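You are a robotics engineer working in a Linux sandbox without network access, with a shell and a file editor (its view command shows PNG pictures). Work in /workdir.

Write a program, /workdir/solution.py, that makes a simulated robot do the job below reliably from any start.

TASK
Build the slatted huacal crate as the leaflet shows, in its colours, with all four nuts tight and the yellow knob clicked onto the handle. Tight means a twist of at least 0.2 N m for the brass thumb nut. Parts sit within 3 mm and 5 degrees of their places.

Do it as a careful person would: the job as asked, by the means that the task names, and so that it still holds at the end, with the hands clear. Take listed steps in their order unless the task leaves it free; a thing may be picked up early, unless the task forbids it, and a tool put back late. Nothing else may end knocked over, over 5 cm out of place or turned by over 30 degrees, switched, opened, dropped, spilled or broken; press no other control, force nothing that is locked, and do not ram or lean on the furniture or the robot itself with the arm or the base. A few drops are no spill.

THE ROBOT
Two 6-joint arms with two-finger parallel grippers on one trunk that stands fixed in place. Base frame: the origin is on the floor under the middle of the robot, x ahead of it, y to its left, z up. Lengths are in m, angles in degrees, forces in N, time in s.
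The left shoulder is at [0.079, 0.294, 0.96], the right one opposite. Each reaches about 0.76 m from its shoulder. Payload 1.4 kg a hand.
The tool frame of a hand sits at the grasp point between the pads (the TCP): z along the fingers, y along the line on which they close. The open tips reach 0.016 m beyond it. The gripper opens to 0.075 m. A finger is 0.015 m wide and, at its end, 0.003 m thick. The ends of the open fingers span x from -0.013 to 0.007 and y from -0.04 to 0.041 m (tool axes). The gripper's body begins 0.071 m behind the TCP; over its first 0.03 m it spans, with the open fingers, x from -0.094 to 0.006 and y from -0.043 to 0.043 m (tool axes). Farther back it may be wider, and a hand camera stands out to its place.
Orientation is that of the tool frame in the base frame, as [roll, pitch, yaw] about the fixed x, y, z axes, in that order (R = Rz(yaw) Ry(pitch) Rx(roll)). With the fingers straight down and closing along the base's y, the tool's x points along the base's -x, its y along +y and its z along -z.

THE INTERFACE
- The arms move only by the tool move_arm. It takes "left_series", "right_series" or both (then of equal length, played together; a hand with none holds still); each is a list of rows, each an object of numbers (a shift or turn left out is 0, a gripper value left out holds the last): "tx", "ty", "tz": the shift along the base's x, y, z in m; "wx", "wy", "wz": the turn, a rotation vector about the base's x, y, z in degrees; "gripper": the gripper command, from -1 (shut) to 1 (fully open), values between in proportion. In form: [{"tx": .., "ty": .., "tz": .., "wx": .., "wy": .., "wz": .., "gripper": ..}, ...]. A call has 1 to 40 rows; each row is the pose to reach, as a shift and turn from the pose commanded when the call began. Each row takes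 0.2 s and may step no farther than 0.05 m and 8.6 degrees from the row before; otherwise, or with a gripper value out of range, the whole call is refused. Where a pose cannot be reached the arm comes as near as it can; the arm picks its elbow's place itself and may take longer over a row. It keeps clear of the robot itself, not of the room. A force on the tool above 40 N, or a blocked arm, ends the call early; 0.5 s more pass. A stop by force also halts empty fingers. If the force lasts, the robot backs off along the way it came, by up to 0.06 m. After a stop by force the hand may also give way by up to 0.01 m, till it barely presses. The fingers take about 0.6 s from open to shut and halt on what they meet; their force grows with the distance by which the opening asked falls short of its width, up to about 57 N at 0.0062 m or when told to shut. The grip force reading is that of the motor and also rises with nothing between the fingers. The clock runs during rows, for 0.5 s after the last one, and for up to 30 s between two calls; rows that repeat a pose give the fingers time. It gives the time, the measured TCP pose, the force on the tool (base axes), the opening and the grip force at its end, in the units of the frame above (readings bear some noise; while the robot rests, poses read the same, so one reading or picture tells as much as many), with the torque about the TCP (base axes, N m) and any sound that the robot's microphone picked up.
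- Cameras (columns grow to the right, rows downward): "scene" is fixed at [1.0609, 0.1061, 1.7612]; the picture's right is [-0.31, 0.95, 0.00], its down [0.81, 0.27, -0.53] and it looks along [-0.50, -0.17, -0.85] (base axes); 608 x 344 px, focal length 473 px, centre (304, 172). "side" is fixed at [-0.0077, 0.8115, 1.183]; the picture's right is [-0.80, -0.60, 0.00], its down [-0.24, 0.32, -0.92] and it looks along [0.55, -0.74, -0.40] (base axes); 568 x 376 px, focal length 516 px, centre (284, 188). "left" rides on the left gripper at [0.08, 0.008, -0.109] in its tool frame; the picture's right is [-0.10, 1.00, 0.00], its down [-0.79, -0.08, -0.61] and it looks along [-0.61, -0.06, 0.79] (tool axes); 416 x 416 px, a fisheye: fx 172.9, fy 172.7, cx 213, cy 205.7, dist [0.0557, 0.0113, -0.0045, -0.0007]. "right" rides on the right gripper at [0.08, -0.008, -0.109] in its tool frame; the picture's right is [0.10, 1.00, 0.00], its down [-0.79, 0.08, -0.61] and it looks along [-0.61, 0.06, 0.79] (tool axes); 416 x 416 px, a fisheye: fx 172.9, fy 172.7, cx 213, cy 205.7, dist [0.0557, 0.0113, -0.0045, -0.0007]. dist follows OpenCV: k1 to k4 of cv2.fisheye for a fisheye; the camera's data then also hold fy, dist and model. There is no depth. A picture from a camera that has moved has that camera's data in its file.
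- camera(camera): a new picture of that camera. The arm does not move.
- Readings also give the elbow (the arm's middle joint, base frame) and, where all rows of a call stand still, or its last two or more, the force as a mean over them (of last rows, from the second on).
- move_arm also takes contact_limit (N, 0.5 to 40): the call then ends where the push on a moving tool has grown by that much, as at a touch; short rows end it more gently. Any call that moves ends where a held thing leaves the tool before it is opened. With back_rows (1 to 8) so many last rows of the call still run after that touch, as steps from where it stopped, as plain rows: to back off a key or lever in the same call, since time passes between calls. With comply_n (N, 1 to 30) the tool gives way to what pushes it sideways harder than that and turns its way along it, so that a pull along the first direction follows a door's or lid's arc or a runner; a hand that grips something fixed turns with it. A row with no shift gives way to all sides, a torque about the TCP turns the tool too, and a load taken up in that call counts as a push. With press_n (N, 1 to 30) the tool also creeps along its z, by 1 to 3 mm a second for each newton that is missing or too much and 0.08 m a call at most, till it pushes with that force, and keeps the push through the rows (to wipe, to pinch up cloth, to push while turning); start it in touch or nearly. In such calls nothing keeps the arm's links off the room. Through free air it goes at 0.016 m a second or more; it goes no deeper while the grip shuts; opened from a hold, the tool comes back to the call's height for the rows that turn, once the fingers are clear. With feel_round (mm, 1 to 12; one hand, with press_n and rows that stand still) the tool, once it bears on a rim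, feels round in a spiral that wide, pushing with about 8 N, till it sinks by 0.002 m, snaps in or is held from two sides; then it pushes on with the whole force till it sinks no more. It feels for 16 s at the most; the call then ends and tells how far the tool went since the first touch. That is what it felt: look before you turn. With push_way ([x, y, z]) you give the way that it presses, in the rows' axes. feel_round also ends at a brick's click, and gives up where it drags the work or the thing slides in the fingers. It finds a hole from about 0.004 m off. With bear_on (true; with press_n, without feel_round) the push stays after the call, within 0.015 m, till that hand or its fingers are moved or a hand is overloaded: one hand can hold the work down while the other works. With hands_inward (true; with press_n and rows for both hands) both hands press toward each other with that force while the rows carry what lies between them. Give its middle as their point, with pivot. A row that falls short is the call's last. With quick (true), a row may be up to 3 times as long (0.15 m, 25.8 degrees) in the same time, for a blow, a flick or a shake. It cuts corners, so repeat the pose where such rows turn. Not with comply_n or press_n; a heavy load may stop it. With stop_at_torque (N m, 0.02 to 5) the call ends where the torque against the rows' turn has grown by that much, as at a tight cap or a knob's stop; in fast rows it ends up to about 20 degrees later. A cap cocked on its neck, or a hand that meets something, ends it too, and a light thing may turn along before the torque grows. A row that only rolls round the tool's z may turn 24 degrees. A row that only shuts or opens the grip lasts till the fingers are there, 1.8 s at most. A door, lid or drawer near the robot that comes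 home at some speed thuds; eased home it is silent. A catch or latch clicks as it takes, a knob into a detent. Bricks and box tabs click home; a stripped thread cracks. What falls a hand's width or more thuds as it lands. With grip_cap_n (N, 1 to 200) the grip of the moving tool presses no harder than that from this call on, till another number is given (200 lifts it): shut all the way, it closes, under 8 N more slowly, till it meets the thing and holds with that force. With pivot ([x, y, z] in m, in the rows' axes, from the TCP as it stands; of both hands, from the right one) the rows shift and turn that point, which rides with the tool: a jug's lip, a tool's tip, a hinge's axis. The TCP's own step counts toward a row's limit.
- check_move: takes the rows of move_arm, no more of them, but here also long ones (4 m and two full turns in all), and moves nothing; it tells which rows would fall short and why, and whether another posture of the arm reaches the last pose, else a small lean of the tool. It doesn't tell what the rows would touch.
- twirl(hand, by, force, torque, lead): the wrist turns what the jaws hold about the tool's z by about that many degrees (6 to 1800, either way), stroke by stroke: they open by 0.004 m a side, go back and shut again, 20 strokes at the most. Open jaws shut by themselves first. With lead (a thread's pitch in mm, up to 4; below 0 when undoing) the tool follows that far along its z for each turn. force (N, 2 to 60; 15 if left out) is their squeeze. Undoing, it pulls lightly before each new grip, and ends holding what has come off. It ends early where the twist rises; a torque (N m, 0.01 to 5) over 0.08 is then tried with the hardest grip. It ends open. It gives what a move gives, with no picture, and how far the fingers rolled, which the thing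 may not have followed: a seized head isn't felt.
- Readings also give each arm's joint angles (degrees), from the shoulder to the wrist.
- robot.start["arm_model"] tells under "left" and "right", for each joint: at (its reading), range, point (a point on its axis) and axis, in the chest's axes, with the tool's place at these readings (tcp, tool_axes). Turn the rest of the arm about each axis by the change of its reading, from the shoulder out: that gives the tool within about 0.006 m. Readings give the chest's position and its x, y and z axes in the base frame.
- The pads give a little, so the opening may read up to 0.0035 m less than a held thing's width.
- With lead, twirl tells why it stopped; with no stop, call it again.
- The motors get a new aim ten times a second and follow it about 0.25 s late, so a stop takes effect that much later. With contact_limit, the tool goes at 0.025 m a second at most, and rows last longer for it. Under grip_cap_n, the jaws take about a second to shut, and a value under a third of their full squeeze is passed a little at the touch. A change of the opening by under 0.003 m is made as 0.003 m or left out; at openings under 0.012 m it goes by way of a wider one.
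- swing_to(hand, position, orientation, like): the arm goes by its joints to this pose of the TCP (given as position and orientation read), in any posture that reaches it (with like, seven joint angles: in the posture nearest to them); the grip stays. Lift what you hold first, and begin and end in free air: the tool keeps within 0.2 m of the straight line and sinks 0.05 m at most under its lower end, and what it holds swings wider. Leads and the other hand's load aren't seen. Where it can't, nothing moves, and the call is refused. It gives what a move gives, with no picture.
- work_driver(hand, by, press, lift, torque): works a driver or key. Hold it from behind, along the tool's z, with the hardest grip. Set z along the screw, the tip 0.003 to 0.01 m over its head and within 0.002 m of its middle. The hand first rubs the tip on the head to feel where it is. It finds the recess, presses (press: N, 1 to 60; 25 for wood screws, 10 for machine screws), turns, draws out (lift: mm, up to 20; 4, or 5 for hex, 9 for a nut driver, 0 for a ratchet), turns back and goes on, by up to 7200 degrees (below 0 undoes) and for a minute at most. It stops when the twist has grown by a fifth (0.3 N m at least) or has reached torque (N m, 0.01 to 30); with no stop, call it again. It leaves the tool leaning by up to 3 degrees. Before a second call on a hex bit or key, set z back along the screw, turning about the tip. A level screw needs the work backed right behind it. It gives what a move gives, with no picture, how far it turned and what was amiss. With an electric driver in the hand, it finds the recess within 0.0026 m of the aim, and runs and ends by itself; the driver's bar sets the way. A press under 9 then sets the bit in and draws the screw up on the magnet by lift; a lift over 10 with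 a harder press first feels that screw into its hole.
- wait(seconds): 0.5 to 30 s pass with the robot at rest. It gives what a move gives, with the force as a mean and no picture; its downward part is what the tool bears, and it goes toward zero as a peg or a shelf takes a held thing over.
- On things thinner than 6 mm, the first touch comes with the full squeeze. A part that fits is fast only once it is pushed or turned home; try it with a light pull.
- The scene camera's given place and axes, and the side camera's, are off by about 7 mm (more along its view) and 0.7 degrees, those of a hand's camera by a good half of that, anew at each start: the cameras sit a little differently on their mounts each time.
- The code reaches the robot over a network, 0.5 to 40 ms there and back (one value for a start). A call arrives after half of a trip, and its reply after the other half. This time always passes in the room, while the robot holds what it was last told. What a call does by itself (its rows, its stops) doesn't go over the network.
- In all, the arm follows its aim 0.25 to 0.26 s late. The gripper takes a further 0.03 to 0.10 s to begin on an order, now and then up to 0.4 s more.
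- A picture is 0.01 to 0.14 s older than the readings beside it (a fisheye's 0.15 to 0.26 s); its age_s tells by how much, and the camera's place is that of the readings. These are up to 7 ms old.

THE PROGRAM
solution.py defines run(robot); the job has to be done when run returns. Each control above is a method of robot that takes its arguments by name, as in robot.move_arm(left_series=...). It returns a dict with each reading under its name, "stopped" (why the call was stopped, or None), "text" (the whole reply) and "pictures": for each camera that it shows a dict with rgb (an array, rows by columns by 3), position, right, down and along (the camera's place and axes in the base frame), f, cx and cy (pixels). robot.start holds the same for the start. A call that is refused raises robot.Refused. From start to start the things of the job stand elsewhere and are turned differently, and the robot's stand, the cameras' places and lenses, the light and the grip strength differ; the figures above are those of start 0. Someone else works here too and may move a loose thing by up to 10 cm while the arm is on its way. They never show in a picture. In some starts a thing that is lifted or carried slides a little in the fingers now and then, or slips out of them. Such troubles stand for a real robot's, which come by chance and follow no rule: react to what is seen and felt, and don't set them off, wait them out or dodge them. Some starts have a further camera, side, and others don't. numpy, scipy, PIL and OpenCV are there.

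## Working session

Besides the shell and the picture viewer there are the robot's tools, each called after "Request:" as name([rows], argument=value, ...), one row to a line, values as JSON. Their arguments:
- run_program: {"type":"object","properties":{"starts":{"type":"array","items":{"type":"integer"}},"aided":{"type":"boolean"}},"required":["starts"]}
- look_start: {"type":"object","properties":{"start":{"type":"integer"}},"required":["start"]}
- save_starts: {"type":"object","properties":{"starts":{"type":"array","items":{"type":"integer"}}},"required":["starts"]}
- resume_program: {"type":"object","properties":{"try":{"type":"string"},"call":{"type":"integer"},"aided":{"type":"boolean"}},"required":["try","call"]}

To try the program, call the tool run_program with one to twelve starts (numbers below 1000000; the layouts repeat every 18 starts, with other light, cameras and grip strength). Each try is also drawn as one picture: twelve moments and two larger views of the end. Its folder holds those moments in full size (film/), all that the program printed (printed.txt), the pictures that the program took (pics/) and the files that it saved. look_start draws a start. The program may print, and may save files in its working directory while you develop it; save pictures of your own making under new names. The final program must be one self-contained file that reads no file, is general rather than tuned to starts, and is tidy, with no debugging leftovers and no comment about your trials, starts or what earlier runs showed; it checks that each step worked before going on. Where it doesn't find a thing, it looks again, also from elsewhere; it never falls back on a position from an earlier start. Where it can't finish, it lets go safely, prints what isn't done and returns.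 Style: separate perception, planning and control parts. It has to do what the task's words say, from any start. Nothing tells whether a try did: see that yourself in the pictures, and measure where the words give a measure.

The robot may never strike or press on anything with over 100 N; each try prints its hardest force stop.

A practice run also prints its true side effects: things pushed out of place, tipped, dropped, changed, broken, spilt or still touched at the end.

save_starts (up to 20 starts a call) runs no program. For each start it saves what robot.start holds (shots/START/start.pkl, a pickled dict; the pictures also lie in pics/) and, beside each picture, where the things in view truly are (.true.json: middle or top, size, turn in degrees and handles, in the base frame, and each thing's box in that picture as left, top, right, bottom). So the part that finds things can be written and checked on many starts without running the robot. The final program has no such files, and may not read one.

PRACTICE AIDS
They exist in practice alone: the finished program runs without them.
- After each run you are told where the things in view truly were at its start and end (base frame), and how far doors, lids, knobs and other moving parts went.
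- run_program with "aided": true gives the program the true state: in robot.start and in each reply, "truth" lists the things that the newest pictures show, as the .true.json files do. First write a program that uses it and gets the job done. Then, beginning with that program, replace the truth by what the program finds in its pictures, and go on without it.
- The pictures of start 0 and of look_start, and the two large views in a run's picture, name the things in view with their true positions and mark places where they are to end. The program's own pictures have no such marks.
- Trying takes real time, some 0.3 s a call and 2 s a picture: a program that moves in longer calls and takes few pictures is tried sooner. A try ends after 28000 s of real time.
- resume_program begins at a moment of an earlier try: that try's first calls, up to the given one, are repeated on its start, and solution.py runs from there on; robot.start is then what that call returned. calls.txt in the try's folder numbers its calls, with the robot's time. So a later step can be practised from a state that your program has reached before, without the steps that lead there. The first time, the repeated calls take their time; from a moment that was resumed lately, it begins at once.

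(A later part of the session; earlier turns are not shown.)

```bash
cd /workdir && cat exp/base.py exp/simple.py exp/crude.py tmp/dev.py tmp/zoom.py tmp/lay.py tmp/t4.py mk.sh
```

```text
import pickle, time, os
np.set_printoptions(precision=4, suppress=True, linewidth=170)
class Rec:
    """development recorder"""
    def __init__(self, robot):
        self._r=robot; self.start=robot.start; self.Refused=robot.Refused; self.n=0
        self.f=open('log.pkl','wb'); self._put('start',{},robot.start)
    def _put(self,name,kw,r):
        r=dict(r); r['pictures']={c:dict({k:v for k,v in p.items() if k!='rgb'},png=cv2.imencode('.png',p['rgb'])[1]) for c,p in r.get('pictures',{}).items()}
        pickle.dump((self.n,name,kw,r),self.f); self.f.flush()
    def __getattr__(self,name):
        fn=getattr(self._r,name)
        def call(**kw):
            r=fn(**kw); self.n+=1; self._put(name,kw,r); return r
        return call

_logf=open('dev.txt','w')
def log(*a): print(*a,file=_logf); _logf.flush()
def read_pose(r,side):
    return pose(r[side+'_position'],Rotation.from_euler('xyz',r[side+'_orientation'],degrees=True).as_matrix())
class SArm:
    def __init__(s,robot,side):
        s.r=robot; s.side=side; m=-1 if side=='left' else 1
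        s.ch=Chain([.06,-.3*m,.96],m); s.last=robot.start; s.cmd=read_pose(robot.start,side)
    @property
    def T(s): return read_pose(s.last,s.side)
    def sync(s):
        s.last=s.r.swing_to(hand=s.side,position=list(s.last[s.side+'_position']),orientation=list(s.last[s.side+'_orientation']))
    def rows(s,poses,grip=None,**kw):
        rows=[]
        for T in poses:
            d=difference(s.cmd,T); w=np.degrees(d[3:])
            row=dict(tx=float(d[0]),ty=float(d[1]),tz=float(d[2]),wx=float(w[0]),wy=float(w[1]),wz=float(w[2]))
            if grip is not None: row['gripper']=float(grip/0.0375-1)
            rows.append(row)
        s.last=s.r.move_arm(**{s.side+'_series':rows},**kw); s.cmd=poses[-1]
        odd=[l for l in s.last['text'].split('\n') if not l.startswith(('left_','right_','chest','time_s')) and 'joints allow' not in l]
        if odd or s.last['stopped']: log('   !',s.last['stopped'],odd)
        return s.last
    def go(s,T,step=0.045,grip=None,hold=0,**kw):
        assert s.ch.margin(T)>0,(s.ch.inverse(T))
        d=difference(s.cmd,T); n=max(1,int(np.ceil(max(np.linalg.norm(d[:3])/step,np.linalg.norm(d[3:])/np.radians(8)))))
        ps=[displaced(s.cmd,d*(i+1)/n) for i in range(n)]+[T]*hold
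        if min(s.ch.margin(p) for p in ps)<0: return s.goj(T,grip)
        return s.rows(ps,grip,**kw)
    def goj(s,T,grip=None):
        a,b=s.ch.inverse(s.cmd),s.ch.inverse(T)
        for n in range(1,41):
            ps=[s.ch.forward(a+(b-a)*i/n) for i in range(n+1)]
            ds=np.array([difference(p,q) for p,q in zip(ps,ps[1:])])
            if np.linalg.norm(ds[:,:3],axis=1).max()<.048 and np.linalg.norm(ds[:,3:],axis=1).max()<np.radians(8.3): break
        return s.rows(ps[1:],grip)
    def grip(s,w,n=1,**kw): return s.rows([s.cmd]*n,w,**kw)
    def pic(s): return s.r.camera(camera=s.side)['pictures'][s.side]
    def show(s,tag=''):
        d=difference(s.cmd,s.T); r=s.last
        log(tag,s.r.n,'t',r['time_s'],'pos',s.T[:3,3],'err',np.round(d[:3]*1e3,1),np.round(np.degrees(d[3:]),1),'dq',np.round(np.degrees(s.ch.inverse(s.T)-s.ch.inverse(s.cmd)),2),'F',r[s.side+'_force'],'w',r[s.side+'_grip_width'])
def P(x,y,z,h=0,l=0,b=0): return pose([x,y,z],hand_rotation(*np.radians([h,l,b])))
def coarse(v,bodies):
    pts=[];cols=[]
    for b in bodies:
        c,h,paint=b.shape.boxes[0] if b.shape.boxes else (None,)*3
        if c is None: continue
        for x in np.linspace(-.9,.9,12):
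            for y in (np.linspace(-.8,.8,5) if b.kind=='floor' else [0]):
                pts.append(apply(b.pose,c+h*[x,y,1])); cols.append(paint)
    pts=np.array(pts); cols=unit(np.array(cols,float)); p=apply(inv(v.pose),pts)
    ok=v.sees(v.project(p)); p=p[ok]; cols=cols[ok]
    if not len(p): return
    img=cv2.GaussianBlur(v.rgb,(0,0),1.2)
    g=np.radians(np.arange(-8,8.1,1)); W=np.array(np.meshgrid(g,g,g)).reshape(3,-1).T
    Rs=Rotation.from_rotvec(W).as_matrix()
    c=v.sample(v.project(np.einsum('kij,ni->knj',Rs,p)),img)
    sc=(np.exp(-((unit(c)-cols)**2).sum(2)/.08**2)*(c.max(2)>110)).mean(1)
    v.pose=v.pose@pose(rotation=Rs[sc.argmax()])
def crude_mask(v):
    dark=(v.rgb.max(2)<75)&(np.ptp(v.rgb,axis=2)<22); dark[:172]=0; dark[:, :90]=0; dark[:,345:]=0
    dark=cv2.morphologyEx(dark.astype(np.uint8),cv2.MORPH_OPEN,np.ones((3,3))); dark[272:,90:345]=1
    v.usable[cv2.dilate(dark,np.ones((5,5)))>0]=0

def bodies_of(th):
    out=[]
    for t in th:
        k={'huacal':'floor','wooden':'rod'}.get(t['name'].split()[0],t['name'].split()[0]); yaw=t['yaw']-(90 if k=='rod' else 0)
        out.append(Body(k,pose([*t['centre'][:2],TABLE_Z],rot_z(np.radians(yaw))))); out[-1].doubt=np.array([.0004,.0004,0,0,0,.006])
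    return out
def fix(A,B):
    v=View(A.pic()); crude_mask(v); coarse(v,B); E=fit(v,B,np.array([.02]*3+[.1]*3),(8,6,4,3,2,1.5)); g,a=E.agreement(); log('fix',g.sum(),a.sum())
    return v.given@inv(v.pose)
import pickle, glob, json, sys, time, os
os.environ.setdefault('OPENBLAS_NUM_THREADS','1')
for f in sorted(glob.glob('/workdir/src/[a-z]_*.py')): exec(compile(open(f).read(),f,'exec'))
sys.path.insert(0,'/workdir/tmp'); from mont import mont
np.set_printoptions(precision=3,suppress=True,linewidth=170)
def load(run):
    out=[]; f=open(f'/workdir/runs/{run}/log.pkl','rb')
    while True:
        try: out.append(pickle.load(f))
        except EOFError: break
    files=sorted(glob.glob(f'/workdir/runs/{run}/pics/*.png')); cams={}
    for p in files: cams.setdefault(p.split('_')[-1][:-4],[]).append(p)
    last=None
    for e in out:
        n,name,kw,r=e[:4]
        if 'left_position' in r: last=r
        r['last']=last
        for c,p in r.get('pictures',{}).items():
            if 'png' in p: p['rgb']=cv2.imdecode(p['png'],1)
            else: p['file']=cams[c].pop(0); p['rgb']=cv2.imread(p['file'])[...,::-1]
    return out
def rp(r,side): return pose(r[side+'_position'],Rotation.from_euler('xyz',r[side+'_orientation'],degrees=True).as_matrix())
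def truth_bodies(s):
    th={}
    for f in glob.glob(f'/workdir/shots/{s%18}/pics/*.true.json'):
        for t in json.load(open(f))['things']: th[(t['name'],tuple(t['centre']))]=t
    out=[]
    for t in th.values():
        k={'huacal':'floor','wooden':'rod'}.get(t['name'].split()[0],t['name'].split()[0]); yaw=t['yaw']-(90 if k=='rod' else 0)
        out.append(Body(k,pose([*t['centre'][:2],TABLE_Z],rot_z(np.radians(yaw)))))
    return out
def draw(view,E,s=3,box=None):
    im=cv2.resize(np.clip(view.rgb[...,::-1],0,255).astype(np.uint8),None,fx=s,fy=s,interpolation=cv2.INTER_CUBIC)
    if E is not None and len(E.owner):
        uv=view.pixels(E.points()); m=np.abs(E.equations()[0]) if hasattr(E,'found') else np.zeros(len(uv))
        for i,p in enumerate(uv):
            ok=(E.found[i] and m[i]<1) if hasattr(E,'found') else True
            cv2.circle(im,tuple(np.rint(((p+.5)*s-.5)*4).astype(int)),4,(255,0,255) if ok else (0,255,255),-1,cv2.LINE_AA,2)
    if box: im=im[int(box[1]*s):int(box[3]*s),int(box[0]*s):int(box[2]*s)]
    return im
def crude_mask(v):
    dark=(v.rgb.max(2)<75)&(np.ptp(v.rgb,axis=2)<22); dark[:172]=0; dark[:, :90]=0; dark[:,345:]=0
    dark=cv2.morphologyEx(dark.astype(np.uint8),cv2.MORPH_OPEN,np.ones((3,3))); dark[272:,90:345]=1
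    v.usable[cv2.dilate(dark,np.ones((5,5)))>0]=0
exec(open('/workdir/tmp/dev.py').read())
def zoom(v,target,half,size=380):
    """virtual upright pinhole picture of a point"""
    eye=v.pose[:3,3]; z=unit(target-eye); x=unit(np.cross(z,UP)+1e-6); y=np.cross(z,x); d=np.linalg.norm(target-eye)
    g=np.linspace(-half,half,size); P=target+g[None,:,None]*x+g[:,None,None]*y
    uv=v.pixels(P).astype(np.float32)
    return np.clip(cv2.remap(v.rgb,uv,None,cv2.INTER_CUBIC),0,255).astype(np.uint8)[...,::-1].copy(), lambda p:(lambda q:((q@np.array([x,y]).T)*(d/(q@z))[...,None]+half)/(2*half)*(size-1))(np.asarray(p)-eye)
def views(run,D,first=True):
    L={e[0]:e for e in load(run)}; out=[]
    for p in D[run]['pics']:
        if first and not p['first']: continue
        v=View(L[p['n']][3]['pictures'][p['side']]); crude_mask(v); v.pose=p['pose'].copy(); v.info=p; out.append(v)
    return out
if __name__=='__main__':
    D=pickle.load(open('/workdir/tmp/ba0.pkl','rb')); ims=[]
    V={r:views(r,D) for r in ('005_start19','005_start10','005_start3')}
    def best(run,t,half,k=2,minang=0):
        vs=[v for v in V[run] if v.sees(v.pixels(t)) and v.sees(v.pixels(t+.01)) and v.sees(v.pixels(t-.01)) and np.degrees(np.arccos(unit(v.pose[:3,3]-t)[2]))>minang]
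        vs.sort(key=lambda v:np.linalg.norm(v.pose[:3,3]-t))
        for v in vs[:k]: ims.append(zoom(v,t,half)[0])
    best('005_start19',np.array([.327,.182,.745]),.03,1); best('005_start19',np.array([.37,.116,.745]),.03,1,40)
    best('005_start3',np.array([.362,-.16,.75]),.03,1); best('005_start3',np.array([.362,-.16,.75]),.03,1,35)
    for run in V:
        B=D[run]['bodies']; rod=[T for k,T in B if k=='rod'][0]; blue=[T for k,T in B if k=='blue']
        best(run,apply(rod,[-.085,0,.015]),.05,1,25); best(run,apply(rod,[.085,0,.015]),.05,1,25)
        for b in blue: best(run,apply(b,[0,0,.03]),.06,1,30)
    mont(ims,'/workdir/tmp/a.png',4,1)
exec(open('/workdir/tmp/dev.py').read())
def plan_img(bodies,S=420,extra=None):
    im=np.full((int(.68*S),int(1.44*S),3),235,np.uint8)
    px=lambda p:np.rint(np.c_[(.72-np.atleast_2d(p)[:,1])*S,(.84-np.atleast_2d(p)[:,0])*S]).astype(np.int32)
    for y in(.3,-.3):
        for r in(.455,.585): cv2.circle(im,tuple(px([.06,y])[0]),int(r*S),(200,200,200),1)
    for b in bodies:
        for c,h,col in b.shape.boxes:
            q=px(apply(b.pose,c+h*np.array([[1,1,0],[1,-1,0],[-1,-1,0],[-1,1,0]]))); cv2.fillPoly(im,[q],col[::-1]); cv2.polylines(im,[q],1,(0,0,0),1)
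        for c,ax,r,h,col,_ in b.shape.cylinders:
            a=px(apply(b.pose,[c-ax*h,c+ax*h])); cv2.line(im,tuple(a[0]),tuple(a[1]),col[::-1],max(1,int(2*r*S)))
    if extra: extra(im,px)
    return im
if __name__=='__main__':
    ims=[]
    for s in range(18):
        B=truth_bodies(s); B.insert(0,Body('rest',[b for b in B if b.kind=='rod'][0].pose))
        im=plan_img(B); cv2.putText(im,'%d (%d)'%(s,len(B)),(3,14),0,.5,(0,0,0),1); ims.append(im)
    mont(ims,'/workdir/tmp/a.png',3,1)
exec(open('/workdir/tmp/dev.py').read()); exec(open('/workdir/tmp/lay.py').read().split("if __name__")[0].split('\n',1)[1])
ims=[]; import collections; C=collections.Counter(); TT=[]
for s in map(int,sys.argv[1:]):
    d=pickle.load(open(f'/workdir/shots/{s}/start.pkl','rb'))
    for side in('left','right'):
        B=truth_bodies(s); v=View(d['pictures'][side]); T=rp(d,side); w=d[side+'_grip_width']; t=time.time()
        M,q=camera_mount(v,T,w); hide_gripper(v,T,w); t1=time.time(); level_camera(v); t2=time.time(); F=find(v,KIT); t3=time.time()
        o=[]
        for b in F:
            c=[x for x in B if x.kind==b.kind]; e=min(np.linalg.norm(x.position-b.position) for x in c)*1e3 if c else 0
            o.append(b.kind[:3]+('%.0f'%e if c else ''))
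        print(s,side,'ceil %.0f q %.2f'%(v.ceiling,q),(own_step(inv(T)@v.given,M)[:3]*1e3).round(1),'t %.1f %.1f %.1f'%(t1-t,t2-t1,t3-t2),' '.join(o))
        E=Edges(v,F); v.rgb=v.rgb*(.6+.4*v.usable[...,None]); ims.append(draw(v,E,1.5,(0,0,416,290)))
mont(ims[:12],'/workdir/tmp/a.png',3,1)
#!/bin/bash
# usage: mk.sh files... -> solution.py
cd /workdir; cat "$@" > solution.py; python3 -m py_compile solution.py
```

View /workdir/start0/pics/000_scene.png

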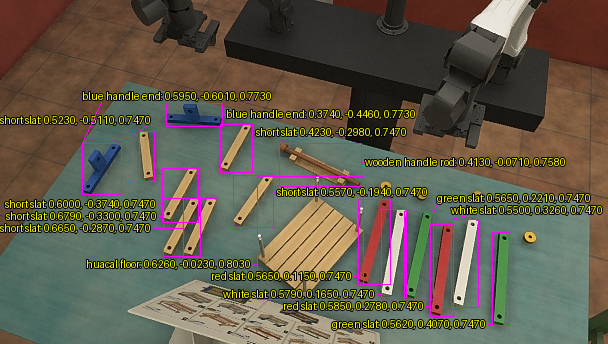

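```bash
cd /workdir && python tmp/lay.py && cp tmp/a.png tmp/layouts.png && cat shots/0/pics/000_scene.true.json | head -60; cat exp/e3.py; ls runs/006_start0 runs/006_start0/film
```

```text
{"time_s": 0.0, "things": [{"name": "huacal floor", "centre": [0.626, -0.023, 0.803], "size": [0.212, 0.146, 0.127], "yaw": 158.0, "tilt": 0, "foot_top_z": [0.74, 0.867], "box": [257, 176, 363, 299]}, {"name": "short slat", "centre": [0.557, -0.194, 0.747], "size": [0.15, 0.022, 0.014], "yaw": -10.0, "tilt": 0, "foot_top_z": [0.74, 0.754], "box": [233, 175, 273, 227]}, {"name": "short slat", "centre": [0.665, -0.287, 0.747], "size": [0.15, 0.022, 0.014], "yaw": 3.0, "tilt": 0, "foot_top_z": [0.74, 0.754], "box": [183, 198, 217, 257]}, {"name": "red slat", "centre": [0.585, 0.278, 0.747], "size": [0.216, 0.022, 0.014], "yaw": 2.0, "tilt": 0, "foot_top_z": [0.74, 0.754], "box": [430, 224, 453, 316]}, {"name": "red slat", "centre": [0.565, 0.115, 0.747], "size": [0.216, 0.022, 0.014], "yaw": 0.0, "tilt": 0, "foot_top_z": [0.74, 0.754], "box": [358, 199, 390, 284]}, {"name": "short slat", "centre": [0.679, -0.33, 0.747], "size": [0.15, 0.022, 0.014], "yaw": 180.0, "tilt": 0, "foot_top_z": [0.74, 0.754], "box": [163, 198, 200, 256]}, {"name": "short slat", "centre": [0.6, -0.374, 0.747], "size": [0.15, 0.022, 0.014], "yaw": 0.0, "tilt": 0, "foot_top_z": [0.74, 0.754], "box": [162, 168, 198, 222]}, {"name": "white slat", "centre": [0.579, 0.165, 0.747], "size": [0.216, 0.022, 0.014], "yaw": 3.0, "tilt": 0, "foot_top_z": [0.74, 0.754], "box": [381, 209, 406, 297]}, {"name": "white slat", "centre": [0.55, 0.326, 0.747], "size": [0.216, 0.022, 0.014], "yaw": -1.0, "tilt": 0, "foot_top_z": [0.74, 0.754], "box": [451, 219, 478, 307]}, {"name": "short slat", "centre": [0.423, -0.298, 0.747], "size":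 [0.15, 0.022, 0.014], "yaw": 178.0, "tilt": 0, "foot_top_z": [0.74, 0.754], "box": [220, 124, 252, 172]}, {"name": "short slat", "centre": [0.523, -0.511, 0.747], "size": [0.15, 0.022, 0.014], "yaw": 34.0, "tilt": 0, "foot_top_z": [0.74, 0.754], "box": [139, 131, 154, 181]}, {"name": "green slat", "centre": [0.562, 0.407, 0.747], "size": [0.216, 0.022, 0.014], "yaw": 3.0, "tilt": 0, "foot_top_z": [0.74, 0.754], "box": [492, 232, 509, 325]}, {"name": "green slat", "centre": [0.565, 0.221, 0.747], "size": [0.216, 0.022, 0.014], "yaw": 0.0, "tilt": 0, "foot_top_z": [0.74, 0.754], "box": [404, 211, 433, 299]}, {"name": "blue handle end", "centre": [0.374, -0.446, 0.773], "size": [0.15, 0.022, 0.066], "yaw": -76.0, "tilt": 0, "foot_top_z": [0.74, 0.806], "box": [166, 103, 222, 126]}, {"name": "blue handle end", "centre": [0.595, -0.601, 0.773], "size": [0.15, 0.022, 0.066], "yaw": 1.0, "tilt": 0, "foot_top_z": [0.74, 0.806], "box": [82, 143, 121, 194]}, {"name": "wooden handle rod", "centre": [0.413, -0.071, 0.758], "size": [0.024, 0.024, 0.234], "yaw": 168.0, "tilt": 90, "foot_top_z": [0.745, 0.771], "box": [279, 143, 361, 186]}]}def run(robot):
    R=Rec(robot); L=SArm(R,'left'); Q=SArm(R,'right'); B=bodies_of(robot.start['truth'])
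    F=[b for b in B if b.kind=='floor'][0].pose; rod=[b for b in B if b.kind=='rod'][0].pose
    L.sync(); Q.sync(); rng=np.random.default_rng(1)
    mode=0 if abs(F[0,3]-.43)<.01 else 1 if F[0,3]>.62 else 2
    if mode==0:
        # hands look at each other
        for TL,TR in((P(.38,.08,1.0,-10,0),P(.42,-.06,1.03,75,55)),(P(.36,.07,1.0,-10,0),P(.42,-.06,1.10,75,45)),(P(.42,.10,1.03,-60,20),P(.44,-.06,1.05,75,55)),(P(.42,.08,1.0,-10,30),P(.40,-.07,1.0,75,55))):
            L.goj(TL); Q.goj(TR); Q.rows([TR]*2); L.show('L'); Q.show('R'); Q.pic(); L.pic()
        Q.goj(P(.3,-.35,1.0,0,10)); L.goj(P(.4,.3,.95,0,30))
        for k in range(6):
            T=P(.45+.03*rng.normal(),.05*rng.normal()+.05,.92,-40+10*rng.normal(),28)
            if L.ch.margin(T)<.05: continue
            L.go(shifted(T,[0,0,.03])); L.go(T); L.show('arrive')
            if k<2:
                for j in range(3): L.last=R.wait(seconds=1); L.show('  wait')
                for j in range(3): L.rows([T]*3); L.show('  hold')
            C=T
            for j in range(8):
                C=displaced(C,difference(L.T,T)*(.6 if k%2 else 1)); L.rows([C]); log('   corr',(difference(T,L.T)[:3]*1e3).round(1),np.degrees(difference(T,L.T)[3:]).round(2),'dq',np.degrees(L.ch.inverse(L.T)-L.ch.inverse(T)).round(2),'cmd',np.degrees(L.ch.inverse(C)-L.ch.inverse(T)).round(2))
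        # slow straight descent
        T=P(.45,.05,.95,-40,28); L.go(T,hold=2)
        for j in range(8): L.rows([shifted(L.cmd,[0,0,-.001*i]) for i in (1,2,3)]); L.show('slow')
        L.goj(P(.35,.3,1.0,0,10)); return
    if mode==2:
        # grip the rest by its cheeks, lift and shift it
        A=L; p=apply(rod,[.07,0,.018]); h=np.degrees(yaw_of(rod))-180
        A.go(P(p[0],p[1],.86,h,15),hold=2); K=fix(A,B); A.go(K@P(p[0],p[1],.80,h,15),hold=2); K=fix(A,B)
        A.go(K@P(p[0],p[1],.762,h,15),step=.01,hold=2); A.pic(); A.grip(0,2,grip_cap_n=25); A.show('rest'); A.pic()
        for d in((0,0,.01),(0,0,.01),(-.02,0,0),(-.03,0,0),(-.03,0,0),(0,0,-.02)): A.go(shifted(A.cmd,d),step=.005,hold=2); A.show('move'); A.pic()
        A.grip(.07); A.go(shifted(A.cmd,[0,0,.12])); A.pic(); R.camera(camera='scene')
    # lift the floor by a post and turn it
    posts=apply(F,[(x,y,.1) for x in(.095,-.095) for y in(.062,-.062)]); p=min(posts,key=lambda p:np.linalg.norm(p[:2]-[.06,.3]))
    h=np.degrees(np.arctan2(p[1]-.3,p[0]-.06)); A=L; B=[b for b in B if b.kind!='rod']
    A.goj(P(p[0]-.01,p[1],.92,h,25)); A.grip(.06); K=fix(A,B); A.go(K@P(p[0],p[1],.90,h,25),hold=2); K=fix(A,B)
    p=p+.012*np.array([-np.cos(np.radians(h)),-np.sin(np.radians(h)),0])*0
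    A.go(K@P(p[0],p[1],.835,h,25),step=.02,hold=2); A.pic(); A.grip(0,2,grip_cap_n=200); A.show('post'); A.pic()
    for d in(.015,.015,.015,.015): A.go(shifted(A.cmd,[0,0,d]),step=.005,hold=2); A.show('lift'); A.pic()
    R.camera(camera='side')
    T=A.cmd
    for a in (15,30,45): A.go(pose(T[:3,3]+[-.0006*a,0,0],rot_z(np.radians(a))@T[:3,:3]),hold=2); A.show('turn'); A.pic()
    for d in(.02,.02,.02): A.go(shifted(A.cmd,[0,0,-d]),step=.005,hold=2); A.show('lower')
    A.grip(.06); A.go(shifted(A.cmd,[0,0,.1])); R.camera(camera='scene')
runs/006_start0:
calls.txt
dev.txt
film
film.png
log.pkl
pics
printed.txt
solution.py

runs/006_start0/film:
00_0s.png
01_6s.png
02_6s.png
03_11s.png
04_16s.png
05_16s.png
06_22s.png
07_22s.png
08_28s.png
09_28s.png
10_28s.png
11_28s.png
```

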